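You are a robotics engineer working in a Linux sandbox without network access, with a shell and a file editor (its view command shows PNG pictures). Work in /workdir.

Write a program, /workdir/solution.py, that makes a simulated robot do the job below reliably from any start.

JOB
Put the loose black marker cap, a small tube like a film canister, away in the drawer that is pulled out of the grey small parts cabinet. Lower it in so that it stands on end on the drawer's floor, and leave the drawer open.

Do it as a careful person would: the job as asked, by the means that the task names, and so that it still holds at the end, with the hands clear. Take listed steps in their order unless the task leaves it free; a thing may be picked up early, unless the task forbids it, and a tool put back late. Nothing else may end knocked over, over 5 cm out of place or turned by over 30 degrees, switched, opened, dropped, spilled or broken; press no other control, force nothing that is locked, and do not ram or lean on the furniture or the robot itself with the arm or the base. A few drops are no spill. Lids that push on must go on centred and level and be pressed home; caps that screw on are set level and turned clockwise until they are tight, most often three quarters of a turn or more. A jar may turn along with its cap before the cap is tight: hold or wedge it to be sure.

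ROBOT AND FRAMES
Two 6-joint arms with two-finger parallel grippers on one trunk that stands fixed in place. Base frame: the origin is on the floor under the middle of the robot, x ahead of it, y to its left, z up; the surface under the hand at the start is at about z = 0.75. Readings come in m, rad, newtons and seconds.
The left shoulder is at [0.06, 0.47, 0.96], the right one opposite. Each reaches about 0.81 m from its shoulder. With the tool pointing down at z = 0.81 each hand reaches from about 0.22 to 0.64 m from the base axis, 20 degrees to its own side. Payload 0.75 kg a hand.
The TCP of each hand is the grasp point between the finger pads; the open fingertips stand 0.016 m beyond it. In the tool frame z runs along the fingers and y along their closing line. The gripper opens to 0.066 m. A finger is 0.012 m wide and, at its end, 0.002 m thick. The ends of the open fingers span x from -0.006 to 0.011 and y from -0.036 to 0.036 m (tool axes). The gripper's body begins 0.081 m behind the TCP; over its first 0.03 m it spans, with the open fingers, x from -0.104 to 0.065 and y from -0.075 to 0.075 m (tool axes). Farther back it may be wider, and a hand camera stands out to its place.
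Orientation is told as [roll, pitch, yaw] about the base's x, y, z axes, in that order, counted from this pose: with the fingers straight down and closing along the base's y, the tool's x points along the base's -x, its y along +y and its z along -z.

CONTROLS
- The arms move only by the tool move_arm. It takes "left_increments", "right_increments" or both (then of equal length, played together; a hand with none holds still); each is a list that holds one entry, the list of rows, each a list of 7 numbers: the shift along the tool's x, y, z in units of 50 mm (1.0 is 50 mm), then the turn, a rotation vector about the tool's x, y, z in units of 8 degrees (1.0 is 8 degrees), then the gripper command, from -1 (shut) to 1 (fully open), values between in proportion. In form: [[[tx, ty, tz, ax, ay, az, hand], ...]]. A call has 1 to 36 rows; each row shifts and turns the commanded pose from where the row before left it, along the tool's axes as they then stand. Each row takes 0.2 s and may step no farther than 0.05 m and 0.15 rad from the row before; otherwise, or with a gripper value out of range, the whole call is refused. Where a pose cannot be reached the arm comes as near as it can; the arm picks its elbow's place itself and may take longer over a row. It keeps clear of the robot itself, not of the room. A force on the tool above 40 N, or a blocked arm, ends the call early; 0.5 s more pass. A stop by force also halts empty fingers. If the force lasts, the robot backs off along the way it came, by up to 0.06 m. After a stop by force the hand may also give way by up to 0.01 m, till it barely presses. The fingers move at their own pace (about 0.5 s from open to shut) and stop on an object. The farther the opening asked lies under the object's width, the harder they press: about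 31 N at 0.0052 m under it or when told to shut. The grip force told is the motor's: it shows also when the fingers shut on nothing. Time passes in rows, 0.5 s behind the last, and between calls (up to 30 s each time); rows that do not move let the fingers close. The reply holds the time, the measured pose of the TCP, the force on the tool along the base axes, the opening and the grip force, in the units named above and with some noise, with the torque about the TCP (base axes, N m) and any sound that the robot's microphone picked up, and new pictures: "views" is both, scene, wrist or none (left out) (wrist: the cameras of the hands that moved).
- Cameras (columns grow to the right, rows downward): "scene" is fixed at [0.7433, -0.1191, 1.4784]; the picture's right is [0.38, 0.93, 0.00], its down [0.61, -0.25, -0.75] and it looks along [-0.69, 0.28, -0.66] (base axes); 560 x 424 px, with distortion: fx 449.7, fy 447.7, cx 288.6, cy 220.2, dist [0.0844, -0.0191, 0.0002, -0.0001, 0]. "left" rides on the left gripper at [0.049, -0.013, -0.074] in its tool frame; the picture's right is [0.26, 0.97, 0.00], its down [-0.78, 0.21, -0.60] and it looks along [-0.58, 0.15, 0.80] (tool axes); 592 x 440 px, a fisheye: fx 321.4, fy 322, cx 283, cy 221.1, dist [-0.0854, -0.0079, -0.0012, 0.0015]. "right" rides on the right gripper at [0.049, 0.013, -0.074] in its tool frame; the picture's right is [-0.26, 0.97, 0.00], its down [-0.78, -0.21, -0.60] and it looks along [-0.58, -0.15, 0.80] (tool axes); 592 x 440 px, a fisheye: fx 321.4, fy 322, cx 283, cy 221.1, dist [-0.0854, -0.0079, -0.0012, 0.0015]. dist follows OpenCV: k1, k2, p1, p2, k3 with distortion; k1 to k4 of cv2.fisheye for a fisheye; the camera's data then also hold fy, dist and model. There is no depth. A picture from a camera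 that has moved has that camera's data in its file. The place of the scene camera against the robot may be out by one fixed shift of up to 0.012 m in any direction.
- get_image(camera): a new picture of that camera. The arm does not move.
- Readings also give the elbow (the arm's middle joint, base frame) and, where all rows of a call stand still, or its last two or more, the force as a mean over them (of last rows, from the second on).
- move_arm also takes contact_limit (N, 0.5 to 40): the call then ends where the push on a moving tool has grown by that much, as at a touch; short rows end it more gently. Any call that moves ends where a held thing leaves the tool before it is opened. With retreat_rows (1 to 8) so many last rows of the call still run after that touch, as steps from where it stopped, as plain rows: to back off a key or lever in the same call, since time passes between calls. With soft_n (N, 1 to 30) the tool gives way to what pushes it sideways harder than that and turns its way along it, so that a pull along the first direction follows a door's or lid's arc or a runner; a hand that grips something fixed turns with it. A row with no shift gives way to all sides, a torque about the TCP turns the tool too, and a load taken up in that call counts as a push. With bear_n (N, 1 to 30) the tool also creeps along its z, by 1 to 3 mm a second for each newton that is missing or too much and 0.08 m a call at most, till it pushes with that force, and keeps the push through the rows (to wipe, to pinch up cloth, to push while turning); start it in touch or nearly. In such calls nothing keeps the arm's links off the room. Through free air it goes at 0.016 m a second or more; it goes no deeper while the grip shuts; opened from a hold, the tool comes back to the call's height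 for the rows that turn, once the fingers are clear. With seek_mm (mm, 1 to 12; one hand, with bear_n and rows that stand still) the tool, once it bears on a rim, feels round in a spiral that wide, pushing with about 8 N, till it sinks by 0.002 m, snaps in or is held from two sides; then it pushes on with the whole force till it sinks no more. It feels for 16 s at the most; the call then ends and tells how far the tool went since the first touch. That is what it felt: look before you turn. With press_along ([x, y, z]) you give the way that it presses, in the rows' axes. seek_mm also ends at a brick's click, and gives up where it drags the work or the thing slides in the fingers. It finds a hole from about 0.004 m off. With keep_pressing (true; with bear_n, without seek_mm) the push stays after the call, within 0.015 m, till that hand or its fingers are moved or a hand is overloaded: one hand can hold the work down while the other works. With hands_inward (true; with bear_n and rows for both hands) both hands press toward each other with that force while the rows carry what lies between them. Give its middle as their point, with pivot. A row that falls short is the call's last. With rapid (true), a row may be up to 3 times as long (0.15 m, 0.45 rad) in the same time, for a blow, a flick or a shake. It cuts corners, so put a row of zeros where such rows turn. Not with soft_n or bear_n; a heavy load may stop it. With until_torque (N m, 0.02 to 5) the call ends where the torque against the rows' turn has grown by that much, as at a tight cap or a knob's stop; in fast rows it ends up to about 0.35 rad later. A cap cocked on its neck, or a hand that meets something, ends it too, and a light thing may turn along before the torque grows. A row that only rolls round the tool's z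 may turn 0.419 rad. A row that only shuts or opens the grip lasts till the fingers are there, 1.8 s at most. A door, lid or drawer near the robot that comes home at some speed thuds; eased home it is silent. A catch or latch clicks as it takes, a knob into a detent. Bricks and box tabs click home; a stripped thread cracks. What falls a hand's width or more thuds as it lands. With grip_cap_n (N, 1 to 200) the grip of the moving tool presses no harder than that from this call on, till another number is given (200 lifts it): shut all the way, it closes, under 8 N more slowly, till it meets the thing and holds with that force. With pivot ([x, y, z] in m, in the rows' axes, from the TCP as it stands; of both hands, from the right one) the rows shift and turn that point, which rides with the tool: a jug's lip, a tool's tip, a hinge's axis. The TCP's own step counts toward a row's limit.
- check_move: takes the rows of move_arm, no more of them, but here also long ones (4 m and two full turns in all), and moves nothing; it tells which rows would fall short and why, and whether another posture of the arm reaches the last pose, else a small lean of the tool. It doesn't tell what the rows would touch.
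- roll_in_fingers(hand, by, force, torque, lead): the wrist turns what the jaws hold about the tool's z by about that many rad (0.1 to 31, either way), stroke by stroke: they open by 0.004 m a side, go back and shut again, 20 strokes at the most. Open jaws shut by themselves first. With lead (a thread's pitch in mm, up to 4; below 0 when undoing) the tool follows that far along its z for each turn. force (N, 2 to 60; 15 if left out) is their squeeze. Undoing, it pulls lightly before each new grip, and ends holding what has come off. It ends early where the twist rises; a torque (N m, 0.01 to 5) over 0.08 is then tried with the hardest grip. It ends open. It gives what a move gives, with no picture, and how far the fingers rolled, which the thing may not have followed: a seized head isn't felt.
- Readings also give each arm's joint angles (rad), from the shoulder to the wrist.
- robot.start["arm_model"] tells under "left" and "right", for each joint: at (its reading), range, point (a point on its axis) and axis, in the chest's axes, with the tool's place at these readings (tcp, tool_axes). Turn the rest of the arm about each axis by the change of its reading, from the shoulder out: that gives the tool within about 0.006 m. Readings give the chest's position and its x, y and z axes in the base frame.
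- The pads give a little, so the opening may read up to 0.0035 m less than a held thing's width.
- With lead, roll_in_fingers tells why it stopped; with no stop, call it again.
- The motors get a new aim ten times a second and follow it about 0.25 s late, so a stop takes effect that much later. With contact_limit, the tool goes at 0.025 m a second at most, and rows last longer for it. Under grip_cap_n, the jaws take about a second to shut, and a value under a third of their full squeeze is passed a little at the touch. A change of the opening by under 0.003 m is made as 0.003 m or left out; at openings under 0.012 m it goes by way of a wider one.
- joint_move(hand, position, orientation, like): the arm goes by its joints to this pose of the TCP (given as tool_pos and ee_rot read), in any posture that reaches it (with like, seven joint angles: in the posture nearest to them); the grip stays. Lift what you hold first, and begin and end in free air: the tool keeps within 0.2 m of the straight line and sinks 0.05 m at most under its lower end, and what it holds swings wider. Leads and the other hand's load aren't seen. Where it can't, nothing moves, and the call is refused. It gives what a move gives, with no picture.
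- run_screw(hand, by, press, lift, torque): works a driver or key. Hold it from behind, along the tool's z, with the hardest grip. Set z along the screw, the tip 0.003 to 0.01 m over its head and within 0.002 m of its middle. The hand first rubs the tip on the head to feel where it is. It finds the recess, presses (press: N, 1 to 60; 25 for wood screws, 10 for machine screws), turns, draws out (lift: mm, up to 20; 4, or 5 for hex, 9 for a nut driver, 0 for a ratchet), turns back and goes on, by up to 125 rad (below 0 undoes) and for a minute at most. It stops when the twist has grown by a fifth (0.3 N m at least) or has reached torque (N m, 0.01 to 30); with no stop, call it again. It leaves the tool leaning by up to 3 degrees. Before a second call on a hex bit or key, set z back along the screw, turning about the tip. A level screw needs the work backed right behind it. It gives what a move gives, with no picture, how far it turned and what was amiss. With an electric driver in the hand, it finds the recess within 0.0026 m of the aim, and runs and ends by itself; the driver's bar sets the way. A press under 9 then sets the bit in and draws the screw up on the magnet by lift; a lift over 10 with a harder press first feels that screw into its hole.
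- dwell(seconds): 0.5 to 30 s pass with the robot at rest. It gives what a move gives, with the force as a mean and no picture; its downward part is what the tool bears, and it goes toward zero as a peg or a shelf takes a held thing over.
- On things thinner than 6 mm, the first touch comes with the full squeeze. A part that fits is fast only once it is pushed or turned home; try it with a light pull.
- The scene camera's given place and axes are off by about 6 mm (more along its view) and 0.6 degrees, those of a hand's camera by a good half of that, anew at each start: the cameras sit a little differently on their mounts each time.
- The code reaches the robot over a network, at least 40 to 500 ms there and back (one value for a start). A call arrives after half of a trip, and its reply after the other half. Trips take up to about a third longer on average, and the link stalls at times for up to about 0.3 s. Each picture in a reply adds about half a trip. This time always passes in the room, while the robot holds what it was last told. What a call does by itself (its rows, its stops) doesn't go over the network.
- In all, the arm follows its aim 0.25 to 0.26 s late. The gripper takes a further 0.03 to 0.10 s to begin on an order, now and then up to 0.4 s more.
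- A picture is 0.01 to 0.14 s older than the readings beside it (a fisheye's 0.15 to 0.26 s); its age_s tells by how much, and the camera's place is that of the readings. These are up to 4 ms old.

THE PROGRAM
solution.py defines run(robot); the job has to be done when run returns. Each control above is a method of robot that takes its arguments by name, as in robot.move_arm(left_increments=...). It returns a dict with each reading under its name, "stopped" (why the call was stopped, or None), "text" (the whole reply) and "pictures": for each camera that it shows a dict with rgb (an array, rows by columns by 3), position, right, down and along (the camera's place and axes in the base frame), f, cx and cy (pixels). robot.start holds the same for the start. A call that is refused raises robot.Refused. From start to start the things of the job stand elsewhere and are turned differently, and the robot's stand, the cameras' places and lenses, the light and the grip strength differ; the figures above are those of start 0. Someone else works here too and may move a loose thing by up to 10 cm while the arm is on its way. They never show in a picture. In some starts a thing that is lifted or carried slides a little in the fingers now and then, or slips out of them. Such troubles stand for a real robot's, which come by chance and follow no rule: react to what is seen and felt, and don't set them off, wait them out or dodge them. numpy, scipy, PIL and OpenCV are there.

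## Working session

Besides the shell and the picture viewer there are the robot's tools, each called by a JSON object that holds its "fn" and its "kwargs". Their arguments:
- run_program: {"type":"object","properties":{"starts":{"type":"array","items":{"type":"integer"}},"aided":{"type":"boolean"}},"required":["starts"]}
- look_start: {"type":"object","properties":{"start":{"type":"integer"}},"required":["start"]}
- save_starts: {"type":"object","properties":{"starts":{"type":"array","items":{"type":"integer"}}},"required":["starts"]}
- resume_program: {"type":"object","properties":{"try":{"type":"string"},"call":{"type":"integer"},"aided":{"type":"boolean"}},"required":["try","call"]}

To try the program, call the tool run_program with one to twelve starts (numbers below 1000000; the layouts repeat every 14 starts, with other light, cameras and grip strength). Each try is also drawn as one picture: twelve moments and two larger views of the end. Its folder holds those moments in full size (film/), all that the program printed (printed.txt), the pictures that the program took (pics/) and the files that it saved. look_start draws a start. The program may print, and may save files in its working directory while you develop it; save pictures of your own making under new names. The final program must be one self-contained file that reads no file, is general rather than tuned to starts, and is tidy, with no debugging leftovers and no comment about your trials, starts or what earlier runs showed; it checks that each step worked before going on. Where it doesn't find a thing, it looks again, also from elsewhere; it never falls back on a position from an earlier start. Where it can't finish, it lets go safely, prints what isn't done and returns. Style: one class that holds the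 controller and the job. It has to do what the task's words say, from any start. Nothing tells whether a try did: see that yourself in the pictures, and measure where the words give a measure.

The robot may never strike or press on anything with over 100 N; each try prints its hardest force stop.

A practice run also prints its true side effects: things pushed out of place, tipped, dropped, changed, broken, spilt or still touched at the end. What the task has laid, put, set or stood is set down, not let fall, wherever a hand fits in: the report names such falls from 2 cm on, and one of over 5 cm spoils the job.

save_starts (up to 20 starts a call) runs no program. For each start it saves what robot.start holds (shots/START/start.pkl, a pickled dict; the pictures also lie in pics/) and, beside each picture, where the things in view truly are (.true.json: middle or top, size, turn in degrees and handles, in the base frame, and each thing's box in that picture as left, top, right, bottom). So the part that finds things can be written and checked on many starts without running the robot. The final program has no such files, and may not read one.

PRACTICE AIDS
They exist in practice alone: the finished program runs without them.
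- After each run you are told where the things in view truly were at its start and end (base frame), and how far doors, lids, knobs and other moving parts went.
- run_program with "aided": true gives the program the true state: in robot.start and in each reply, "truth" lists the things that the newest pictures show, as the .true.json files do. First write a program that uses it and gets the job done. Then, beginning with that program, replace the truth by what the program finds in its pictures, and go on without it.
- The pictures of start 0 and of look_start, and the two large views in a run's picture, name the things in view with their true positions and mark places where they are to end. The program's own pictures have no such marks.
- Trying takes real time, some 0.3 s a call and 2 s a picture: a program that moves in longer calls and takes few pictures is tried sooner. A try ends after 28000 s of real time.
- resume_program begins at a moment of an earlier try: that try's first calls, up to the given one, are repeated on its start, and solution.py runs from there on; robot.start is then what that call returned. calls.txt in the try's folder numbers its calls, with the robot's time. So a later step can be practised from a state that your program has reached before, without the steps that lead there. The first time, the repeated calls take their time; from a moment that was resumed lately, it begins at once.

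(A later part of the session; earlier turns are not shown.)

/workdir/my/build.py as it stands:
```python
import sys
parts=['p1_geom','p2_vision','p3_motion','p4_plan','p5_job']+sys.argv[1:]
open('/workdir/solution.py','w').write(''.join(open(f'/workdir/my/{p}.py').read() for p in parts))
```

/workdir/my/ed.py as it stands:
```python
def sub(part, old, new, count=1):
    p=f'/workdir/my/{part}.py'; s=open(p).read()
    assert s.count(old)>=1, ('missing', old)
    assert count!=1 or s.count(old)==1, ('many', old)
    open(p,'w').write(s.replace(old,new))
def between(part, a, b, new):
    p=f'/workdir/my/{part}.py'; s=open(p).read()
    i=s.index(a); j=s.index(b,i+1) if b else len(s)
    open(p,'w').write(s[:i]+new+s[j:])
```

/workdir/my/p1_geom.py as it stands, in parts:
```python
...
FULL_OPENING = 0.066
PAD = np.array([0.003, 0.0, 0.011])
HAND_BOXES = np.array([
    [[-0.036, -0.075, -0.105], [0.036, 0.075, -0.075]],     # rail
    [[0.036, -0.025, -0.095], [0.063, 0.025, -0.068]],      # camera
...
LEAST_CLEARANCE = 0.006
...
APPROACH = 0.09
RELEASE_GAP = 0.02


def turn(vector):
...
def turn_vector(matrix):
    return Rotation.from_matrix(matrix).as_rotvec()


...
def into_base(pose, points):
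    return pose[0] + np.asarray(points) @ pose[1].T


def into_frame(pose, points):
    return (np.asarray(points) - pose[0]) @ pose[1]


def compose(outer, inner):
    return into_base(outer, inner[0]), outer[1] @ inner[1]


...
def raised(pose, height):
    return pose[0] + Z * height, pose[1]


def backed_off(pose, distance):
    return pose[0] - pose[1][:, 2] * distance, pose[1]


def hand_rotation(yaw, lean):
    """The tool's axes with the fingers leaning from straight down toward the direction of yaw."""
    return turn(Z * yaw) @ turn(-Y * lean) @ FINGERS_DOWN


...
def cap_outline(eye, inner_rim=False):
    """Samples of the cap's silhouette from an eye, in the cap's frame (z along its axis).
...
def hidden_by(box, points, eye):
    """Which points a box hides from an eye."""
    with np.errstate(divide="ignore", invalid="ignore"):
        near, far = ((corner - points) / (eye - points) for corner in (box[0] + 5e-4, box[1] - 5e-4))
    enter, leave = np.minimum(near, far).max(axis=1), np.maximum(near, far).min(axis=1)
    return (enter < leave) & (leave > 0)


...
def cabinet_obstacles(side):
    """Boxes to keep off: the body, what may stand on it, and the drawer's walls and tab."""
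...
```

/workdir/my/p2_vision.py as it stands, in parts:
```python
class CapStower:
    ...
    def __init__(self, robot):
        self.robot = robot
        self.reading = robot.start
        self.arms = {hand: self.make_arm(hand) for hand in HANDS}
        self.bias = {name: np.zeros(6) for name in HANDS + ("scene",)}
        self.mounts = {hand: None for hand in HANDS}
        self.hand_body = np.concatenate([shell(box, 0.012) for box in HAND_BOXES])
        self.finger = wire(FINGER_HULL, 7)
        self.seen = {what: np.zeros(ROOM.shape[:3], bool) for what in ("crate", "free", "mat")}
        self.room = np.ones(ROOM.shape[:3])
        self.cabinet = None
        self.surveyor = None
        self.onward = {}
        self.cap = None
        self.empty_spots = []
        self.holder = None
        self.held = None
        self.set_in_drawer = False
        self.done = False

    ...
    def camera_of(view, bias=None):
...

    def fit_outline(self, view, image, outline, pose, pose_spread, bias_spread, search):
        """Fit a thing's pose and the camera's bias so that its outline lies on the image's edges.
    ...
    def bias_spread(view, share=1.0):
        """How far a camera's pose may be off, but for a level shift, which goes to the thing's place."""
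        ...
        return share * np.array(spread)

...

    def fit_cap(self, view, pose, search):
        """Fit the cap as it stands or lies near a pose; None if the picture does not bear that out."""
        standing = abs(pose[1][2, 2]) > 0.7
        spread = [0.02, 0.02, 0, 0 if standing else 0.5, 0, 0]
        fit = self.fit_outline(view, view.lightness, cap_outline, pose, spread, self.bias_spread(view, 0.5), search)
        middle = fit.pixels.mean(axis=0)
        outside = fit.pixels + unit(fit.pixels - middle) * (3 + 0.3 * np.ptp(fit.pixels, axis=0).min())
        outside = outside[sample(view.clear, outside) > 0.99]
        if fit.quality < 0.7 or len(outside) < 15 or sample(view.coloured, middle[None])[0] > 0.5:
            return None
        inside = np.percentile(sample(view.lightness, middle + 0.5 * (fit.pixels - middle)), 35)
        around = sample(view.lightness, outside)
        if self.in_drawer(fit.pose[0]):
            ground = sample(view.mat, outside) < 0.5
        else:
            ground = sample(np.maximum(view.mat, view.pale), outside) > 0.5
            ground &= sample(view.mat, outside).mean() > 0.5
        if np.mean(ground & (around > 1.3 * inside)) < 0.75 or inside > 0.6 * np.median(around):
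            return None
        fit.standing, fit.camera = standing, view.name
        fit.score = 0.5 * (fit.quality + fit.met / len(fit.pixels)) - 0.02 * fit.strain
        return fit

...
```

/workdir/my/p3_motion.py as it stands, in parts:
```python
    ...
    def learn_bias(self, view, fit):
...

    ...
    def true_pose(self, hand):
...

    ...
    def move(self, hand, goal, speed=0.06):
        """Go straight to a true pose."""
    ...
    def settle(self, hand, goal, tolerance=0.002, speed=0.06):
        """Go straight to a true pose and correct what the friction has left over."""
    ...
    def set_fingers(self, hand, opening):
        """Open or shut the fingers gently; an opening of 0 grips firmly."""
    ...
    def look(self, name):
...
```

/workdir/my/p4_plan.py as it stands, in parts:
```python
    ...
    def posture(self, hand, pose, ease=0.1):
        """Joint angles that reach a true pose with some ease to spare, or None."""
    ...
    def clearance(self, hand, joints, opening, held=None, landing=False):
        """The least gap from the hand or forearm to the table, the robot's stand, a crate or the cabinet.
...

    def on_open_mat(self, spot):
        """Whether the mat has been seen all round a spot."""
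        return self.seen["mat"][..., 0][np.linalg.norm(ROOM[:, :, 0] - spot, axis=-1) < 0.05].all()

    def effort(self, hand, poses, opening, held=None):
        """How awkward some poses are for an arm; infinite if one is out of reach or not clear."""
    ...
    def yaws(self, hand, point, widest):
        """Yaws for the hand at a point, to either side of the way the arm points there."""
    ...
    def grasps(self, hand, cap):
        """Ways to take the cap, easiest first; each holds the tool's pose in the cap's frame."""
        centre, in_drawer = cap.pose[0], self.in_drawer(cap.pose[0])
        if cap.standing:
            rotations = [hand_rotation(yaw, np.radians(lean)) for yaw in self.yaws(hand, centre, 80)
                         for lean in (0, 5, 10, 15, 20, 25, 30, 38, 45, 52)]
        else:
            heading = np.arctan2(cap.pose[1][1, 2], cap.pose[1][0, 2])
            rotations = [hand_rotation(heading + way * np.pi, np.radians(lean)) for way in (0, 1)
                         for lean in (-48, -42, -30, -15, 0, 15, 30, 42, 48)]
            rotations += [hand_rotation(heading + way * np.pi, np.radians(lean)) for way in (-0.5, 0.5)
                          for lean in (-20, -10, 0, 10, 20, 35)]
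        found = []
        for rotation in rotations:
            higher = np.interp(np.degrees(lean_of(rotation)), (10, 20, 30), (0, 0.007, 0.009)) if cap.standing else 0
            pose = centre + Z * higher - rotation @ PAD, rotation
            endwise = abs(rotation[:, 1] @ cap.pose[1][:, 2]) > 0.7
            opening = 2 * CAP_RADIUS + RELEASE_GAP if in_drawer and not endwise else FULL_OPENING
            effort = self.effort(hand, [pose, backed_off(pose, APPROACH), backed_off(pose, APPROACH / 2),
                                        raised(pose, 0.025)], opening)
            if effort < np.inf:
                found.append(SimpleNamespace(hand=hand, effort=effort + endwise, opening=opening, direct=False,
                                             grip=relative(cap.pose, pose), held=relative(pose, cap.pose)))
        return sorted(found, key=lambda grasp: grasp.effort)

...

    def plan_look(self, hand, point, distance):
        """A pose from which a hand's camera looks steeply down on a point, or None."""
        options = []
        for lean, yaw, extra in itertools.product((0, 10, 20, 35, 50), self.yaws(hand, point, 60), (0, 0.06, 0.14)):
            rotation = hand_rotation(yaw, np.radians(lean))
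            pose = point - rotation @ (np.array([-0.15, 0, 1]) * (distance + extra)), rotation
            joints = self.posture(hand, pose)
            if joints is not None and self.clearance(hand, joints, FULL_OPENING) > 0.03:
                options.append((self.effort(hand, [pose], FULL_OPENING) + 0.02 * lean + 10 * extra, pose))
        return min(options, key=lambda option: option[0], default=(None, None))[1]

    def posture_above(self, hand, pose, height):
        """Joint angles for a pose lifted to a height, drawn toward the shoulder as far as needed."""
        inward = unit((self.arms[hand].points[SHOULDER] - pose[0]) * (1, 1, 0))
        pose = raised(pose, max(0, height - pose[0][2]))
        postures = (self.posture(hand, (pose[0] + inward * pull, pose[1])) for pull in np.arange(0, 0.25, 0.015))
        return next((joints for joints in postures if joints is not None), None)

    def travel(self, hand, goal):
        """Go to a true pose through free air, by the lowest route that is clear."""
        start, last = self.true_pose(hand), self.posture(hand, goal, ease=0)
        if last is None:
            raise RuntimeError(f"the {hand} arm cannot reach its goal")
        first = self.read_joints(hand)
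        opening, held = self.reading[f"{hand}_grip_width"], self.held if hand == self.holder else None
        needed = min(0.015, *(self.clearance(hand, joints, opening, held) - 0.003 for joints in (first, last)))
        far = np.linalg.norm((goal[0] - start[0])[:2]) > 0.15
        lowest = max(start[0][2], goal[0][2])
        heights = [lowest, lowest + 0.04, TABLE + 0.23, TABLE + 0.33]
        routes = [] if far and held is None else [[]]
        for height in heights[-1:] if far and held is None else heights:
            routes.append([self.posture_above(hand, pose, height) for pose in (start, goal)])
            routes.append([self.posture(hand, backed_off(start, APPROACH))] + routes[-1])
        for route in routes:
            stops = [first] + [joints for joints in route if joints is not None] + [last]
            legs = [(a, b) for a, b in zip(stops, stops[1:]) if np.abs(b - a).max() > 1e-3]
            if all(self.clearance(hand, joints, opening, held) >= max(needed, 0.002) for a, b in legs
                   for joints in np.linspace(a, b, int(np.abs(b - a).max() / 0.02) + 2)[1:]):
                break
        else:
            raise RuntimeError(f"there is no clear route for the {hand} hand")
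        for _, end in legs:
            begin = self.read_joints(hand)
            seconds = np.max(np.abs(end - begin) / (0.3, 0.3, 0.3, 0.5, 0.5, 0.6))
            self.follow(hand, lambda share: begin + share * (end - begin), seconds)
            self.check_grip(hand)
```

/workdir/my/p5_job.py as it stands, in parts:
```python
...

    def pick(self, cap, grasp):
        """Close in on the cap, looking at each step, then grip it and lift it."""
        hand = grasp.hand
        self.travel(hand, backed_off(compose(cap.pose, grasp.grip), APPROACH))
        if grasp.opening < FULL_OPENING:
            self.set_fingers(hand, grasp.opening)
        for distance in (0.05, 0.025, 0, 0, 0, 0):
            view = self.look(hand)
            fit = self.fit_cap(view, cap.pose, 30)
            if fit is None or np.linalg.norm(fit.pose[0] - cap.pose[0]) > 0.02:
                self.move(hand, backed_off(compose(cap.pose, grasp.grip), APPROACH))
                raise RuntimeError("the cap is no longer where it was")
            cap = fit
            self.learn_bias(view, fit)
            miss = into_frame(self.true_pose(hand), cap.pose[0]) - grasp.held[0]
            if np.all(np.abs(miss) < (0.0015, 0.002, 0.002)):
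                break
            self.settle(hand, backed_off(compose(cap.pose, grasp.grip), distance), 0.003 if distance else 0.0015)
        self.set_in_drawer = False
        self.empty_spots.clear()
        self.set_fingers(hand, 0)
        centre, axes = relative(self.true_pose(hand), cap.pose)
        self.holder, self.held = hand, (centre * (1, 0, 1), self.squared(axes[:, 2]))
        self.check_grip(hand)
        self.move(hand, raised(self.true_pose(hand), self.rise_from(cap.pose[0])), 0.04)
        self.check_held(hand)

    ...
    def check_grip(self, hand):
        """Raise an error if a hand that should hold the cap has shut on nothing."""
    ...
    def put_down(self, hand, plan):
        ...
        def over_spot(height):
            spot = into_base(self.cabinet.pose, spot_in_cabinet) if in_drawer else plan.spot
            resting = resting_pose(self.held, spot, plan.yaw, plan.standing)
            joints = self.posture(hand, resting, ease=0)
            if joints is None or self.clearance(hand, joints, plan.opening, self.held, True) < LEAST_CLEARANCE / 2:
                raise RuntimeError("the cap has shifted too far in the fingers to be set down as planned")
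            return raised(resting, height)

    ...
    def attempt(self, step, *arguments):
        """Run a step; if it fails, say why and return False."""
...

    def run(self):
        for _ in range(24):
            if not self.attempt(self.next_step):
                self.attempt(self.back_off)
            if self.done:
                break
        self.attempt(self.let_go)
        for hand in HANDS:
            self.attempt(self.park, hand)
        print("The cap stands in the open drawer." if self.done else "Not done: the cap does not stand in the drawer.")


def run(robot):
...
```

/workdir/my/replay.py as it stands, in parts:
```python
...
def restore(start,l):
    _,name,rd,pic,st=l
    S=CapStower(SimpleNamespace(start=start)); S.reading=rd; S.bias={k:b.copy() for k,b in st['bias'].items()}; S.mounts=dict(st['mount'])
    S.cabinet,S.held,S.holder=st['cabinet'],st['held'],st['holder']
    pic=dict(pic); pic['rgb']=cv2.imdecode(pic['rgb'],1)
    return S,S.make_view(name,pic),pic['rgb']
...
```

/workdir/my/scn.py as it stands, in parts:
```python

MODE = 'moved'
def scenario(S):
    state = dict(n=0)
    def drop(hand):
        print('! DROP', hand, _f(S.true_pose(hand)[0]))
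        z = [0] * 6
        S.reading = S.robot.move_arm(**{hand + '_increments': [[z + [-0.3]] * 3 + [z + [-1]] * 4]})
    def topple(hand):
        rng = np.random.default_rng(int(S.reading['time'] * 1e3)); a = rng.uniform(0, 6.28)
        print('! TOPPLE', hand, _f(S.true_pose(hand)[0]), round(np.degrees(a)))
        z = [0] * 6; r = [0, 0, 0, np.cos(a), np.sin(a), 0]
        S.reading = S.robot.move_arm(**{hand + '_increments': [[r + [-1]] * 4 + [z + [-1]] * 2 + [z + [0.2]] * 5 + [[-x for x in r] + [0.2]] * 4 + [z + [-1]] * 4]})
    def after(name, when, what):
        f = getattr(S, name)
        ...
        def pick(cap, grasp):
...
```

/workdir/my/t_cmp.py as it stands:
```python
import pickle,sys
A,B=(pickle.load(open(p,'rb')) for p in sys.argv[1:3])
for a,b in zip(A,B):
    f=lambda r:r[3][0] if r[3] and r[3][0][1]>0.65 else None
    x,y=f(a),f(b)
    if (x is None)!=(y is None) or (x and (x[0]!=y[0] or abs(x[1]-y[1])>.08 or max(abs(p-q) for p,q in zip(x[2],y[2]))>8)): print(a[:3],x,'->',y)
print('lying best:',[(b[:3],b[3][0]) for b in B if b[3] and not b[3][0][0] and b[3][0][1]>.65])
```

{"fn": "run_program", "kwargs": {"starts": [2,6,8,11], "aided": true}}

```text
start 2: the program ran to its end; ended at 102 s after 58 calls; force stops 0; side effects: none; picture: runs/014_start2/film.png
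truly, at the start (base frame, m): marker cap middle [0.37, -0.04, 0.773], turned 90.0 degrees; upper right parts drawer middle [0.371, 0.196, 0.865], slid to 0.13 (shut 0.0, open 0.14); white thermo-hygrometer middle [0.55, 0.335, 0.96], turned 132.0 degrees; upper left parts drawer middle [0.501, 0.344, 0.865], slid to 0.0 (shut 0.0, open 0.14); grey small parts cabinet middle [0.51, 0.27, 0.837], turned 90.0 degrees; lower right parts drawer middle [0.501, 0.196, 0.78], slid to 0.0 (shut 0.0, open 0.14); lower left parts drawer middle [0.501, 0.344, 0.78], slid to 0.0 (shut 0.0, open 0.14)
truly, at the end (base frame, m): marker cap middle [0.341, 0.195, 0.868], turned 146.0 degrees; upper right parts drawer middle [0.372, 0.196, 0.865], slid to 0.1294 (shut 0.0, open 0.14); white thermo-hygrometer middle [0.55, 0.335, 0.96], turned 132.0 degrees; upper left parts drawer middle [0.501, 0.344, 0.865], slid to 0.0 (shut 0.0, open 0.14); dark red crate middle [0.52, -0.53, 0.86], turned 90.0 degrees; blue crate middle [0.42, 0.63, 0.852], turned 90.0 degrees; grey small parts cabinet middle [0.51, 0.27, 0.837], turned 90.0 degrees; lower left parts drawer middle [0.501, 0.344, 0.78], slid to 0.0 (shut 0.0, open 0.14); lower right parts drawer middle [0.501, 0.196, 0.78], slid to 0.0 (shut 0.0, open 0.14)
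truly, parts that move: upper right parts drawer slides from 0 (shut) to 140 (open) mm: 130 at the start, 129.4 to 130 on the way, 129.4 at the end; upper left parts drawer slides from 0 (shut) to 140 (open) mm: 0 at the start, 0 to 0 on the way, 0 at the end; lower right parts drawer slides from 0 (shut) to 140 (open) mm: 0 at the start, 0 to 0 on the way, 0 at the end; lower left parts drawer slides from 0 (shut) to 140 (open) mm: 0 at the start, 0 to 0 on the way, 0 at the end
! MOVED [-52.3 -55.7 0.0]
A step failed: the cap is no longer where it was
The cap stands in the open drawer.

start 6: the program ran to its end; ended at 151 s after 63 calls; force stops 0; side effects: none; picture: runs/014_start6/film.png
truly, at the start (base frame, m): marker cap middle [0.341, -0.16, 0.773], turned 90.0 degrees; upper right parts drawer middle [0.342, 0.076, 0.865], slid to 0.13 (shut 0.0, open 0.14); white thermo-hygrometer middle [0.521, 0.215, 0.96], turned 132.0 degrees; upper left parts drawer middle [0.472, 0.224, 0.865], slid to 0.0 (shut 0.0, open 0.14); grey small parts cabinet middle [0.481, 0.15, 0.837], turned 90.0 degrees; lower right parts drawer middle [0.472, 0.076, 0.78], slid to 0.0 (shut 0.0, open 0.14); lower left parts drawer middle [0.472, 0.224, 0.78], slid to 0.0 (shut 0.0, open 0.14)
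truly, at the end (base frame, m): marker cap middle [0.314, 0.076, 0.868], turned 135.0 degrees; upper right parts drawer middle [0.342, 0.076, 0.865], slid to 0.1302 (shut 0.0, open 0.14); blue crate middle [0.391, 0.51, 0.852], turned 90.0 degrees; white thermo-hygrometer middle [0.521, 0.215, 0.96], turned 132.0 degrees; upper left parts drawer middle [0.472, 0.224, 0.865], slid to 0.0 (shut 0.0, open 0.14); dark red crate middle [0.57, -0.58, 0.86], turned 90.0 degrees; lower left parts drawer middle [0.472, 0.224, 0.78], slid to 0.0 (shut 0.0, open 0.14); grey small parts cabinet middle [0.481, 0.15, 0.837], turned 90.0 degrees
truly, parts that move: upper right parts drawer slides from 0 (shut) to 140 (open) mm: 130 at the start, 130 to 131 on the way, 130.2 at the end; upper left parts drawer slides from 0 (shut) to 140 (open) mm: 0 at the start, 0 to 0 on the way, 0 at the end; lower right parts drawer slides from 0 (shut) to 140 (open) mm: 0 at the start, 0 to 0 on the way, 0 at the end; lower left parts drawer slides from 0 (shut) to 140 (open) mm: 0 at the start, 0 to 0 on the way, 0 at the end
! MOVED [82.0 -35.1 0.0]
A step failed: the cap is no longer where it was
The cap stands in the open drawer.

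start 8: the program ran to its end; ended at 182 s after 92 calls; force stops 0; side effects: none; picture: runs/014_start8/film.png
truly, at the start (base frame, m): marker cap middle [0.37, -0.122, 0.773], turned 90.0 degrees; upper right parts drawer middle [0.371, 0.114, 0.865], slid to 0.13 (shut 0.0, open 0.14); white thermo-hygrometer middle [0.55, 0.253, 0.96], turned 132.0 degrees; upper left parts drawer middle [0.501, 0.262, 0.865], slid to 0.0 (shut 0.0, open 0.14); grey small parts cabinet middle [0.51, 0.188, 0.837], turned 90.0 degrees; lower right parts drawer middle [0.501, 0.114, 0.78], slid to 0.0 (shut 0.0, open 0.14); lower left parts drawer middle [0.501, 0.262, 0.78], slid to 0.0 (shut 0.0, open 0.14)
truly, at the end (base frame, m): marker cap middle [0.344, 0.127, 0.868], turned 57.0 degrees; upper right parts drawer middle [0.372, 0.114, 0.865], slid to 0.1292 (shut 0.0, open 0.14); blue crate middle [0.42, 0.548, 0.852], turned 90.0 degrees; white thermo-hygrometer middle [0.55, 0.253, 0.96], turned 132.0 degrees; upper left parts drawer middle [0.501, 0.262, 0.865], slid to 0.0 (shut 0.0, open 0.14); dark red crate middle [0.52, -0.58, 0.86], turned 90.0 degrees; lower left parts drawer middle [0.501, 0.262, 0.78], slid to 0.0 (shut 0.0, open 0.14); grey small parts cabinet middle [0.51, 0.188, 0.837], turned 90.0 degrees
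truly, parts that move: upper right parts drawer slides from 0 (shut) to 140 (open) mm: 130 at the start, 129.2 to 130 on the way, 129.2 at the end; upper left parts drawer slides from 0 (shut) to 140 (open) mm: 0 at the start, 0 to 0 on the way, 0 at the end; lower right parts drawer slides from 0 (shut) to 140 (open) mm: 0 at the start, 0 to 0 on the way, 0 at the end; lower left parts drawer slides from 0 (shut) to 140 (open) mm: 0 at the start, 0 to 0 on the way, 0 at the end
! MOVED [-83.8 17.7 0.0]
A step failed: the cap is no longer where it was
The cap stands in the open drawer.

start 11: the program ran to its end; ended at 159 s after 91 calls; force stops 0; side effects: none; picture: runs/014_start11/film.png
truly, at the start (base frame, m): marker cap middle [0.503, -0.11, 0.773], turned 90.0 degrees; upper right parts drawer middle [0.504, 0.126, 0.865], slid to 0.13 (shut 0.0, open 0.14); white thermo-hygrometer middle [0.683, 0.265, 0.96], turned 132.0 degrees; upper left parts drawer middle [0.634, 0.274, 0.865], slid to 0.0 (shut 0.0, open 0.14); grey small parts cabinet middle [0.643, 0.2, 0.837], turned 90.0 degrees
truly, at the end (base frame, m): marker cap middle [0.466, 0.127, 0.868], turned 154.0 degrees; upper right parts drawer middle [0.505, 0.126, 0.865], slid to 0.1295 (shut 0.0, open 0.14); dark red crate middle [0.52, -0.53, 0.86], turned 90.0 degrees; blue crate middle [0.553, 0.56, 0.852], turned 90.0 degrees; white thermo-hygrometer middle [0.683, 0.265, 0.96], turned 132.0 degrees; upper left parts drawer middle [0.634, 0.274, 0.865], slid to 0.0 (shut 0.0, open 0.14)
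truly, parts that move: upper right parts drawer slides from 0 (shut) to 140 (open) mm: 130 at the start, 129.4 to 130.4 on the way, 129.5 at the end; upper left parts drawer slides from 0 (shut) to 140 (open) mm: 0 at the start, 0 to 0 on the way, 0 at the end; lower left parts drawer slides from 0 (shut) to 140 (open) mm: 0 at the start, 0 to 0 on the way, 0 at the end; lower right parts drawer slides from 0 (shut) to 140 (open) mm: 0 at the start, 0 to 0 on the way, 0 at the end
! MOVED [-4.8 30.1 0.0]
A step failed: the cap is no longer where it was
The cap stands in the open drawer.
```

```bash
cd /workdir; python3 - <<'E'
import sys; sys.path.insert(0,'/workdir/my')
from ed import *
sub('scn',"MODE = 'moved'\n","MODE = 'drop_drawer'\n")
sub('scn',"    state = dict(n=0)\n","    state = dict(n=0)\n    global MODE\n    if MODE == 'drop_drawer' and int(abs(S.reading['left_tool_pos'][0]) * 1e4) % 2: MODE = 'topple_drawer'\n")
E
python3 my/build.py dev scn
```

```text
(no output)
```

{"fn": "run_program", "kwargs": {"starts": [0,2,3,5,10,1], "aided": true}}

```text
start 0: the program ran to its end; ended at 288 s after 139 calls; force stops 0; side effects: none; picture: runs/015_start0/film.png
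truly, at the start (base frame, m): marker cap middle [0.37, -0.059, 0.773], turned 90.0 degrees; upper right parts drawer middle [0.371, 0.177, 0.865], slid to 0.13 (shut 0.0, open 0.14); white thermo-hygrometer middle [0.55, 0.316, 0.96], turned 132.0 degrees; upper left parts drawer middle [0.501, 0.325, 0.865], slid to 0.0 (shut 0.0, open 0.14); grey small parts cabinet middle [0.51, 0.251, 0.837], turned 90.0 degrees; lower right parts drawer middle [0.501, 0.177, 0.78], slid to 0.0 (shut 0.0, open 0.14); lower left parts drawer middle [0.501, 0.325, 0.78], slid to 0.0 (shut 0.0, open 0.14)
truly, at the end (base frame, m): marker cap middle [0.356, 0.177, 0.868], turned 9.0 degrees; upper right parts drawer middle [0.375, 0.177, 0.865], slid to 0.1261 (shut 0.0, open 0.14); white thermo-hygrometer middle [0.55, 0.316, 0.96], turned 132.0 degrees; upper left parts drawer middle [0.501, 0.325, 0.865], slid to 0.0 (shut 0.0, open 0.14); dark red crate middle [0.52, -0.53, 0.86], turned 90.0 degrees; blue crate middle [0.42, 0.611, 0.852], turned 90.0 degrees; grey small parts cabinet middle [0.51, 0.251, 0.837], turned 90.0 degrees; lower left parts drawer middle [0.501, 0.325, 0.78], slid to 0.0 (shut 0.0, open 0.14); lower right parts drawer middle [0.501, 0.177, 0.78], slid to 0.0 (shut 0.0, open 0.14)
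truly, parts that move: upper right parts drawer slides from 0 (shut) to 140 (open) mm: 130 at the start, 126 to 130 on the way, 126.1 at the end; upper left parts drawer slides from 0 (shut) to 140 (open) mm: 0 at the start, 0 to 0 on the way, 0 at the end; lower right parts drawer slides from 0 (shut) to 140 (open) mm: 0 at the start, 0 to 0 on the way, 0 at the end; lower left parts drawer slides from 0 (shut) to 140 (open) mm: 0 at the start, 0 to 0 on the way, 0 at the end
! TOPPLE left [344.7 180.2 981.7] 109
A step failed: the cap is not in the fingers
The cap stands in the open drawer.

start 2: the program ran to its end; ended at 412 s after 213 calls; force stops 0; side effects: none; picture: runs/015_start2/film.png
truly, at the start (base frame, m): marker cap middle [0.37, -0.04, 0.773], turned 90.0 degrees; upper right parts drawer middle [0.371, 0.196, 0.865], slid to 0.13 (shut 0.0, open 0.14); white thermo-hygrometer middle [0.55, 0.335, 0.96], turned 132.0 degrees; upper left parts drawer middle [0.501, 0.344, 0.865], slid to 0.0 (shut 0.0, open 0.14); grey small parts cabinet middle [0.51, 0.27, 0.837], turned 90.0 degrees; lower right parts drawer middle [0.501, 0.196, 0.78], slid to 0.0 (shut 0.0, open 0.14); lower left parts drawer middle [0.501, 0.344, 0.78], slid to 0.0 (shut 0.0, open 0.14)
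truly, at the end (base frame, m): marker cap middle [0.298, 0.034, 0.759], turned -153.0 degrees; upper right parts drawer middle [0.371, 0.196, 0.865], slid to 0.1304 (shut 0.0, open 0.14); white thermo-hygrometer middle [0.55, 0.335, 0.96], turned 132.0 degrees; upper left parts drawer middle [0.501, 0.344, 0.865], slid to 0.0 (shut 0.0, open 0.14); dark red crate middle [0.52, -0.53, 0.86], turned 90.0 degrees; blue crate middle [0.42, 0.63, 0.852], turned 90.0 degrees; grey small parts cabinet middle [0.51, 0.27, 0.837], turned 90.0 degrees; lower left parts drawer middle [0.501, 0.344, 0.78], slid to 0.0 (shut 0.0, open 0.14); lower right parts drawer middle [0.501, 0.196, 0.78], slid to 0.0 (shut 0.0, open 0.14)
truly, parts that move: upper right parts drawer slides from 0 (shut) to 140 (open) mm: 130 at the start, 129.9 to 130.4 on the way, 130.4 at the end; upper left parts drawer slides from 0 (shut) to 140 (open) mm: 0 at the start, 0 to 0 on the way, 0 at the end; lower right parts drawer slides from 0 (shut) to 140 (open) mm: 0 at the start, 0 to 0 on the way, 0 at the end; lower left parts drawer slides from 0 (shut) to 140 (open) mm: 0 at the start, 0 to 0 on the way, 0 at the end
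! DROP left [344.4 194.4 983.0]
A step failed: the cap is not in the fingers
A step failed: the cap is no longer where it was
A step failed: the cap is no longer where it was
A step failed: the cap is no longer where it was
A step failed: the cap is no longer where it was
A step failed: the cap is no longer where it was
A step failed: the cap is no longer where it was
A step failed: the cap is no longer where it was
A step failed: the cap is no longer where it was
A step failed: the cap is no longer where it was
A step failed: the cap is no longer where it was
A step failed: the cap is no longer where it was
A step failed: the cap is no longer where it was
A step failed: the cap is no longer where it was
A step failed: the cap is no longer where it was
A step failed: the cap is no longer where it was
A step failed: the cap is no longer where it was
A step failed: the cap is no longer where it was
A step failed: the cap is no longer where it was
Not done: the cap does not stand in the drawer.

start 3: the program ran to its end; ended at 916 s after 487 calls; force stops 0; side effects: none; picture: runs/015_start3/film.png
truly, at the start (base frame, m): marker cap middle [0.42, -0.202, 0.773], turned 90.0 degrees; upper right parts drawer middle [0.421, 0.034, 0.865], slid to 0.13 (shut 0.0, open 0.14); white thermo-hygrometer middle [0.6, 0.173, 0.96], turned 132.0 degrees; upper left parts drawer middle [0.551, 0.182, 0.865], slid to 0.0 (shut 0.0, open 0.14); grey small parts cabinet middle [0.56, 0.108, 0.837], turned 90.0 degrees; lower left parts drawer middle [0.551, 0.182, 0.78], slid to 0.0 (shut 0.0, open 0.14)
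truly, at the end (base frame, m): marker cap middle [0.413, -0.022, 0.868], turned -102.0 degrees; upper right parts drawer middle [0.421, 0.034, 0.865], slid to 0.13 (shut 0.0, open 0.14); blue crate middle [0.47, 0.468, 0.852], turned 90.0 degrees; dark red crate middle [0.57, -0.53, 0.86], turned 90.0 degrees; white thermo-hygrometer middle [0.6, 0.173, 0.96], turned 132.0 degrees; upper left parts drawer middle [0.551, 0.182, 0.865], slid to 0.0 (shut 0.0, open 0.14)
truly, parts that move: upper right parts drawer slides from 0 (shut) to 140 (open) mm: 130 at the start, 130 to 130 on the way, 130 at the end; upper left parts drawer slides from 0 (shut) to 140 (open) mm: 0 at the start, 0 to 0 on the way, 0 at the end; lower left parts drawer slides from 0 (shut) to 140 (open) mm: 0 at the start, 0 to 0 on the way, 0 at the end; lower right parts drawer slides from 0 (shut) to 140 (open) mm: 0 at the start, 0 to 0 on the way, 0 at the end
! TOPPLE right [394.3 39.1 976.6] 238
A step failed: the cap is not in the fingers
A step failed: the cap was not found
A step failed: the cap was not found
A step failed: the cap was not found
A step failed: the cap was not found
A step failed: the cap was not found
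A step failed: the cap was not found
Not done: the cap does not stand in the drawer.

start 5: the program ran to its end; ended at 2625 s after 1294 calls; force stops 0; side effects: marker/cap was dropped, not set down; picture: runs/015_start5/film.png
truly, at the start (base frame, m): marker cap middle [0.37, -0.233, 0.773], turned 90.0 degrees; upper right parts drawer middle [0.371, 0.003, 0.865], slid to 0.13 (shut 0.0, open 0.14); white thermo-hygrometer middle [0.55, 0.142, 0.96], turned 132.0 degrees; upper left parts drawer middle [0.501, 0.151, 0.865], slid to 0.0 (shut 0.0, open 0.14); grey small parts cabinet middle [0.51, 0.077, 0.837], turned 90.0 degrees; lower right parts drawer middle [0.501, 0.003, 0.78], slid to 0.0 (shut 0.0, open 0.14); lower left parts drawer middle [0.501, 0.151, 0.78], slid to 0.0 (shut 0.0, open 0.14); dark red crate middle [0.52, -0.58, 0.86], turned 90.0 degrees
truly, at the end (base frame, m): marker cap middle [0.299, -0.042, 0.868], turned 112.0 degrees; upper right parts drawer middle [0.371, 0.003, 0.865], slid to 0.13 (shut 0.0, open 0.14); blue crate middle [0.42, 0.437, 0.852], turned 90.0 degrees; dark red crate middle [0.52, -0.58, 0.86], turned 90.0 degrees; white thermo-hygrometer middle [0.55, 0.142, 0.96], turned 132.0 degrees; upper left parts drawer middle [0.501, 0.151, 0.865], slid to 0.0 (shut 0.0, open 0.14)
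truly, parts that move: upper right parts drawer slides from 0 (shut) to 140 (open) mm: 130 at the start, 130 to 130 on the way, 130 at the end; upper left parts drawer slides from 0 (shut) to 140 (open) mm: 0 at the start, 0 to 0 on the way, 0 at the end; lower right parts drawer slides from 0 (shut) to 140 (open) mm: 0 at the start, 0 to 0 on the way, 0 at the end; lower left parts drawer slides from 0 (shut) to 140 (open) mm: 0 at the start, 0 to 0 on the way, 0 at the end
! DROP right [300.8 -42.0 1060.4]
A step failed: the cap is not in the fingers
A step failed: the cap was not found
A step failed: the cap was not found
A step failed: the cap was not found
A step failed: the cap was not found
A step failed: the cap was not found
A step failed: the cap was not found
A step failed: the cap was not found
A step failed: the cap was not found
A step failed: the cap was not found
A step failed: the cap was not found
A step failed: the cap was not found
A step failed: the cap was not found
A step failed: the cap was not found
A step failed: the cap was not found
A step failed: the cap was not found
A step failed: the cap was not found
A step failed: the cap was not found
A step failed: the cap was not found
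A step failed: the cap was not found
A step failed: the cap was not found
Not done: the cap does not stand in the drawer.

start 10: the program ran to its end; ended at 125 s after 72 calls; force stops 0; side effects: none; picture: runs/015_start10/film.png
truly, at the start (base frame, m): marker cap middle [0.37, -0.002, 0.773], turned 90.0 degrees; upper right parts drawer middle [0.371, 0.234, 0.865], slid to 0.13 (shut 0.0, open 0.14); white thermo-hygrometer middle [0.55, 0.373, 0.96], turned 132.0 degrees; dark red crate middle [0.52, -0.58, 0.86], turned 90.0 degrees; upper left parts drawer middle [0.501, 0.382, 0.865], slid to 0.0 (shut 0.0, open 0.14); grey small parts cabinet middle [0.51, 0.308, 0.837], turned 90.0 degrees; lower right parts drawer middle [0.501, 0.234, 0.78], slid to 0.0 (shut 0.0, open 0.14)
truly, at the end (base frame, m): marker cap middle [0.342, 0.234, 0.868], turned 148.0 degrees; upper right parts drawer middle [0.372, 0.234, 0.865], slid to 0.1295 (shut 0.0, open 0.14); white thermo-hygrometer middle [0.55, 0.373, 0.96], turned 132.0 degrees; upper left parts drawer middle [0.501, 0.382, 0.865], slid to 0.0 (shut 0.0, open 0.14); grey small parts cabinet middle [0.51, 0.308, 0.837], turned 90.0 degrees; dark red crate middle [0.52, -0.58, 0.86], turned 90.0 degrees; lower left parts drawer middle [0.501, 0.382, 0.78], slid to 0.0 (shut 0.0, open 0.14); blue crate middle [0.42, 0.668, 0.852], turned 90.0 degrees; lower right parts drawer middle [0.501, 0.234, 0.78], slid to 0.0 (shut 0.0, open 0.14)
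truly, parts that move: upper right parts drawer slides from 0 (shut) to 140 (open) mm: 130 at the start, 129.5 to 130 on the way, 129.5 at the end; upper left parts drawer slides from 0 (shut) to 140 (open) mm: 0 at the start, 0 to 0 on the way, 0 at the end; lower right parts drawer slides from 0 (shut) to 140 (open) mm: 0 at the start, 0 to 0 on the way, 0 at the end; lower left parts drawer slides from 0 (shut) to 140 (open) mm: 0 at the start, 0 to 0 on the way, 0 at the end
! DROP left [349.5 239.3 976.8]
A step failed: the cap is not in the fingers
The cap stands in the open drawer.

start 1: the program ran to its end; ended at 432 s after 185 calls; force stops 0; side effects: none; picture: runs/015_start1/film.png
truly, at the start (base frame, m): marker cap middle [0.469, -0.06, 0.773], turned 90.0 degrees; upper right parts drawer middle [0.47, 0.176, 0.865], slid to 0.13 (shut 0.0, open 0.14); white thermo-hygrometer middle [0.649, 0.315, 0.96], turned 132.0 degrees; upper left parts drawer middle [0.6, 0.324, 0.865], slid to 0.0 (shut 0.0, open 0.14); grey small parts cabinet middle [0.609, 0.25, 0.837], turned 90.0 degrees
truly, at the end (base frame, m): marker cap middle [0.431, 0.177, 0.868], turned -73.0 degrees; upper right parts drawer middle [0.47, 0.176, 0.865], slid to 0.1303 (shut 0.0, open 0.14); dark red crate middle [0.57, -0.48, 0.86], turned 90.0 degrees; white thermo-hygrometer middle [0.649, 0.315, 0.96], turned 132.0 degrees; upper left parts drawer middle [0.6, 0.324, 0.865], slid to 0.0 (shut 0.0, open 0.14); blue crate middle [0.519, 0.61, 0.852], turned 90.0 degrees
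truly, parts that move: upper right parts drawer slides from 0 (shut) to 140 (open) mm: 130 at the start, 129.9 to 130.3 on the way, 130.3 at the end; upper left parts drawer slides from 0 (shut) to 140 (open) mm: 0 at the start, 0 to 0 on the way, 0 at the end; lower left parts drawer slides from 0 (shut) to 140 (open) mm: 0 at the start, 0 to 0 on the way, 0 at the end; lower right parts drawer slides from 0 (shut) to 140 (open) mm: 0 at the start, 0 to 0 on the way, 0 at the end
! TOPPLE left [435.9 174.8 972.2] 13
A step failed: the cap is not in the fingers
The cap stands in the open drawer.
```

```bash
cd /workdir; python3 my/track.py '015*' | cut -c1-520; for r in 2 3 5; do echo == $r; sed -n '/^! /,$p' runs/015_start$r/log.txt | grep -E 'look:|search_cap|plan_grasp|>|fit_cap|A step' | sed -E 's/ rot.* others/ others/; s/TRUE//; s/ \([0-9.]+s\)//' | cut -c1-130 | head -$([ $r = 2 ] && echo 0 || echo 22); done;  n=$(grep -n -m1 'no longer' runs/015_start2/log.txt | cut -d: -f1); sed -n "$((n-12)),$((n+2))p" runs/015_start2/log.txt | cut -c1-170
```

```text
start0 sS(364,-60) rS(393,-60) lS(372,-57) P h16/-16 !!the cap is not in the fingers!! lL(374,169) lL(374,169) P h7/-55 h6/-55 h6/-55 TD lL(326,-28) rL(328,-17) P h9/-43 h10/-44 h10/-44 TD rS(333,6) lS(337,-4) P h14/-7 h14/-7 h14/-6 h12/-5 TD lS(361,178)
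start1 sS(468,-64) rS(469,-55) P h16/-16 h16/-16 h16/-16 TD rS(329,-3) lS(331,-12) P h10/-4 !!the cap is not in the fingers!! sL(426,180) lL(433,190) rL(236,-90) lL(433,184) P h12/57 h11/57 h11/57 TD lL(331,-2) rL(328,10) P h10/-43 h11/-44 h11/-43 TD rS(330,2) lS(331,-8) P h10/-4 h11/-4 h10/-4 h11/-5 TD lS(433,173)
start10 sS(357,-0) lS(377,1) rS(401,71) lS(374,-2) lS(375,1) P h12/-11 !!the cap is not in the fingers!! sL(315,252) lS(351,239) rL(494,-277) lS(350,238) P h11/1 h11/1 h11/0 h11/0 TD lS(348,238)
start2 sS(379,-36) rS(377,22) lS(373,-43) lS(372,-41) P h15/-15 !!the cap is not in the fingers!! lL(370,209) lL(372,210) P h12/-55 h12/-55 h12/-55 TD lL(301,32) rL(285,50) P !!the cap is no longer where it was!! rL(309,38) rL(287,49) P !!the cap is no longer where it was!! rL(309,38) rL(286,49) P !!the cap is no longer where it was!! rL(309,38) rL(286,50) P !!the cap is no longer where it was!! rL(308,38) rL(286,49) P !!the cap is no longer where it was!! rL(308,38) rL(286,49) P !!the cap is no longer where it was
start3 sS(428,-207) rS(422,-199) P h18/-20 !!the cap is not in the fingers!! sS(420,-28) lS(459,14) sS(420,-27) sS(420,-27) sS(420,-27) sS(420,-27) lS(415,-18) sS(420,-27) sS(420,-27) sS(420,-27) sS(420,-27) lS(414,-26) sS(420,-27) sS(420,-27) sS(420,-27) sS(420,-27) !!the cap was not found!! sS(420,-27) sS(420,-27) sS(420,-27) sS(420,-27) sS(420,-27) lS(414,-18) sS(420,-27) sS(420,-27) sS(420,-27) sS(420,-27) lS(414,-25) sS(420,-27) sS(420,-27) sS(420,-27) sS(420,-27) !!the cap was not found!! sS(420,-27) sS(420,-
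start5 sL(381,-220) lL(371,-248) rS(367,-235) rS(370,-235) P h11/-11 !!the cap is not in the fingers!! rS(307,-46) lS(303,-49) lS(302,-47) !!the cap was not found!! lS(302,-45) !!the cap was not found!! rS(415,-504) lS(302,-46) !!the cap was not found!! lS(301,-46) !!the cap was not found!! rS(409,-491) lS(302,-46) !!the cap was not found!! rS(410,-490) lS(302,-46) !!the cap was not found!! rS(409,-495) lS(302,-47) !!the cap was not found!! lS(302,-47) !!the cap was not found!! rL(418,-478) lS(302,-46) !!the cap wa
== 2
== 3
A step failed: the cap is not in the fingers
81 > back_off
84   set_fingers: right 0.038 -> 0.0381 0.0N at[395.5 36.5 985.3]  [0.413, -0.022, 0.868] tilt 180
84 > find_cap
84   look: #14 scene  [0.413, -0.022, 0.868] tilt 180
84   look: #15 left w0.066  [0.413, -0.022, 0.868] tilt 180
84   look: #16 right w0.0381  [0.413, -0.022, 0.868] tilt 180
84   search_cap: scene S q1.00 n60 s1.9 at[420.0 -27.6 867.5] others S0.96
84   search_cap: left S q0.76 n26 s0.7 at[458.6 13.5 867.5] others 
84   search_cap: right none
84   plan_grasp: right e4.19 direct True toolz[33.6 6.4 -94.0] x[-92.3 -17.7 -34.2]
84 > inspect_cap right
95   set_fingers: right 0.066 -> 0.0658 0.0N at[394.1 -62.8 1000.7]  [0.413, -0.022, 0.868] tilt 180
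95   look: #17 right w0.0658  [0.413, -0.022, 0.868] tilt 180
95   search_cap: right none
95 > find_cap
95   look: #18 scene  [0.413, -0.022, 0.868] tilt 180
95   look: #19 left w0.066  [0.413, -0.022, 0.868] tilt 180
95   look: #20 right w0.0658  [0.413, -0.022, 0.868] tilt 180
95   search_cap: scene S q1.00 n60 s1.9 at[419.6 -27.1 867.5] others S0.96
95   search_cap: left none
95   search_cap: right none
== 5
A step failed: the cap is not in the fingers
56 > back_off
60   set_fingers: right 0.038 -> 0.0384 0.0N at[301.9 -42.1 1061.0]  [0.299, -0.042, 0.868] tilt 0
60 > find_cap
60   look: #13 scene  [0.299, -0.042, 0.868] tilt 0
60   look: #14 left w0.0659  [0.299, -0.042, 0.868] tilt 0
60   look: #15 right w0.0384  [0.299, -0.042, 0.868] tilt 0
60   search_cap: scene none
60   search_cap: left none
60   search_cap: right S q0.70 n38 s2.2 at[306.6 -45.6 867.5] others S0.66
70   set_fingers: right 0.066 -> 0.0659 0.1N at[298.9 -400.3 1113.2]  [0.299, -0.042, 0.868] tilt 0
77   look: #16 left w0.0659  [0.299, -0.042, 0.868] tilt 0
77   look: #17 scene  [0.299, -0.042, 0.868] tilt 0
77   search_cap: left S q0.71 n44 s1.1 at[303.1 -48.7 867.5] others 
77   search_cap: scene none
90   look: #18 right w0.0659  [0.299, -0.042, 0.868] tilt 0
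90   look: #19 scene  [0.299, -0.042, 0.868] tilt 0
90   search_cap: right none
90   search_cap: scene none
105   look: #20 left w0.0659  [0.299, -0.042, 0.868] tilt 0
105   look: #21 scene  [0.299, -0.042, 0.868] tilt 0
105   search_cap: left none
128     move left at[294.3 52.0 1080.3] err[-0.8 1.2 0.3] q[1.0 0.5 0.8 0.0 1.8 -0.4] F[2.0, -2.8, -0.6] w0.066
133     move left at[296.7 400.5 1116.3] err[-3.3 1.1 6.3] q[0.3 -0.4 1.8 0.0 1.7 0.3] F[-4.3, -0.7, -6.3] w0.066
138     move right at[264.7 -41.4 1079.9] err[-1.3 -0.4 -0.1] q[1.1 0.5 0.9 0.0 1.8 -0.0] F[-3.3, -10.0, -7.6] w0.066
140     move right at[291.4 12.7 896.0] err[-0.5 -0.4 -3.0] q[1.1 0.7 1.0 0.0 1.4 0.0] F[-7.2, -16.4, -4.2] w0.066
140   look: #26 right w0.066 TRUE [0.298, 0.034, 0.759] tilt 90 (0.5s)
140   search_cap: right L q1.00 n72 s2.0 at[285.2 50.5 759.0] rot[49.9 79.6 -49.9] dz-3.5 tw[-0.5 -0.3 -0.0] others L0.96 (0.4s)
140   plan_grasp: right e2.11 direct False toolz[-29.2 60.2 -74.3] x[32.4 -66.9 -66.9] (0.3s)
140 > pick
146     move right at[314.1 -9.1 831.0] err[0.4 -0.8 -5.1] q[0.8 0.6 1.6 0.9 0.9 -1.8] F[0.7, -0.1, -2.9] w0.066
146   look: #27 right w0.066 TRUE [0.298, 0.034, 0.759] tilt 90 (0.1s)
146   fit_cap: q0.70 n45 s1.8 at[306.0 46.4 759.0] rot[51.3 79.0 -51.3] dz-4.2 tw[-0.3 1.1 0.1] miss[2.0 -17.5 77.9] (0.0s)
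148     move right at[314.1 -8.8 834.4] err[0.4 -0.5 -1.7] q[0.8 0.6 1.6 0.9 0.9 -1.8] F[-2.2, -1.9, -3.3] w0.066
A step failed: the cap is no longer where it was
148 > back_off
148 > find_cap
```

```bash
cd /workdir; python3 - <<'E'
import sys; sys.path.insert(0,'/workdir/my')
from ed import *
sub('p1_geom','PAD = np.array([0.003, 0.0, 0.011])\n','PAD = np.array([0.003, 0.0, 0.011])\nHAND_CAMERA = np.array([0.049, 0.0, -0.074])\n')
sub('p2_vision','''    def fit_cap(self, view, pose, search):''','''    def out_of_sight(self, points, eye):
        """Which points the cabinet or the drawer's walls hide from an eye."""
        points, eye = into_frame(self.cabinet.pose, points), into_frame(self.cabinet.pose, eye)
        return np.any([hidden_by(box, points, eye) for box in cabinet_obstacles(self.cabinet.side)], axis=0)

    def fit_cap(self, view, pose, search):''')
sub('p2_vision','''        standing = abs(pose[1][2, 2]) > 0.7
        spread = [0.02, 0.02, 0, 0 if standing else 0.5, 0, 0]
        fit = self.fit_outline(view, view.lightness, cap_outline, pose, spread, self.bias_spread(view, 0.5), search)
''','''        def outline(eye):
            samples = cap_outline(eye)
            hidden = self.out_of_sight(into_base(pose, samples[:, 0]), self.camera_of(view)[0])
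            return samples[~hidden] if hidden.mean() < 0.5 else samples

        standing = abs(pose[1][2, 2]) > 0.7
        spread = [0.02, 0.02, 0, 0 if standing else 0.5, 0, 0]
        fit = self.fit_outline(view, view.lightness, outline, pose, spread, self.bias_spread(view, 0.5), search)
''')
sub('p2_vision','        fit.standing, fit.camera = standing, view.name\n','        fit.standing = standing\n')
sub('p2_vision','        self.empty_spots = []\n','        self.empty_spots = []\n        self.failed_grasps = []\n')
between('p4_plan','    def plan_look','    def posture_above','''    def plan_look(self, hand, point, distance):
        """A pose from which a hand's camera looks steeply down on a point, from the far side if need be; or None."""
        options = []
        for leans, widest in (((0, 10, 20, 35, 50), 60), ((-35, -20, 0), 160)):
            for lean, yaw, extra in itertools.product(leans, self.yaws(hand, point, widest), (0, 0.06, 0.14)):
                rotation = hand_rotation(yaw, np.radians(lean))
                pose = point - rotation @ (np.array([-0.15, 0, 1]) * (distance + extra)), rotation
                if self.out_of_sight([point], into_base(pose, HAND_CAMERA))[0]:
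                    continue
                joints = self.posture(hand, pose)
                if joints is not None and self.clearance(hand, joints, FULL_OPENING) > 0.03:
                    options.append((self.effort(hand, [pose], FULL_OPENING) + 0.02 * lean + 10 * extra, pose))
            if options:
                return min(options, key=lambda option: option[0])[1]
        return None

''')
sub('p4_plan','''    def on_open_mat(self''','''    def has_room(self, hand, pose, opening, held=None):
        """Whether a planned landing is still in reach and clear after a correction."""
        joints = self.posture(hand, pose, ease=0)
        return joints is not None and self.clearance(hand, joints, opening, held, landing=True) > LEAST_CLEARANCE / 2

    def on_open_mat(self''')
sub('p5_job','''            joints = self.posture(hand, resting, ease=0)
            if joints is None or self.clearance(hand, joints, plan.opening, self.held, True) < LEAST_CLEARANCE / 2:
''','''            if not self.has_room(hand, resting, plan.opening, self.held):
''')
sub('p4_plan','''            if effort < np.inf:
                found.append(''','''            effort += sum(2 for by, failed in self.failed_grasps
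                          if by == hand and np.linalg.norm(turn_vector(failed.T @ rotation)) < 0.3)
            if effort < np.inf:
                found.append(''')
between('p5_job','    def pick(self','        self.set_in_drawer = False','''    def pick(self, cap, grasp):
        """Close in on the cap, looking at each step, then grip it and lift it."""
        hand = grasp.hand
        self.failed_grasps.append((hand, compose(cap.pose, grasp.grip)[1]))
        self.travel(hand, backed_off(compose(cap.pose, grasp.grip), APPROACH))
        if grasp.opening < FULL_OPENING:
            self.set_fingers(hand, grasp.opening)
        for distance, leeway in ((0.05, 0.035), (0.025, 0.02), (0, 0.015), (0, 0.01), (0, 0.01), (0, 0.01)):
            view = self.look(hand)
            fit = self.fit_cap(view, cap.pose, 40)
            if (fit is None or np.linalg.norm(fit.pose[0] - cap.pose[0]) > leeway
                    or not self.has_room(hand, compose(fit.pose, grasp.grip), grasp.opening)):
                self.move(hand, backed_off(compose(cap.pose, grasp.grip), APPROACH))
                raise RuntimeError("the cap is not where it was expected")
            cap = fit
            self.learn_bias(view, fit)
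            miss = into_frame(self.true_pose(hand), cap.pose[0]) - grasp.held[0]
            if np.all(np.abs(miss) < (0.0015, 0.002, 0.002)):
                break
            self.settle(hand, backed_off(compose(cap.pose, grasp.grip), distance), 0.003 if distance else 0.0015)
''')
sub('p5_job','''        self.check_grip(hand)
        self.move(hand, raised(self.true_pose(hand), self.rise_from''','''        self.check_grip(hand)
        self.failed_grasps.clear()
        self.move(hand, raised(self.true_pose(hand), self.rise_from''')
between('p5_job','    def run(self):','        self.attempt(self.let_go)','''    def run(self):
        failures = 0
        for _ in range(MOST_STEPS):
            if not self.attempt(self.next_step):
                failures += 1
                self.attempt(self.back_off)
            if self.done or failures == MOST_FAILURES:
                break
''')
sub('p1_geom','RELEASE_GAP = 0.02\n','RELEASE_GAP = 0.02\nMOST_STEPS, MOST_FAILURES = 30, 9\n')
sub('replay',"    pic=dict(pic)","    S.failed_grasps=[]\n    pic=dict(pic)")
E
export OMP_NUM_THREADS=1 OPENBLAS_NUM_THREADS=1; python3 my/t_caps.py /tmp/after3.pkl '008*' '009*'; python3 my/t_cmp.py /tmp/after2.pkl /tmp/after3.pkl;  python3 my/t_l.py 015_start3:14,17,15,16 015_start5:13,15,16,18; python3 my/build.py dev scn
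```

```text
136
lying best: [(('008_start18', 5, 'left'), (False, 0.69, (435.0, -368.0, 759.0))), (('008_start19', 5, 'left'), (False, 0.99, (369.0, -257.0, 759.0))), (('008_start20', 4, 'scene'), (False, 0.99, (344.0, -155.0, 759.0))), (('009_start29', 6, 'right'), (False, 0.83, (487.0, -51.0, 759.0))), (('009_start31', 5, 'left'), (False, 0.99, (428.0, -216.0, 759.0)))]
```

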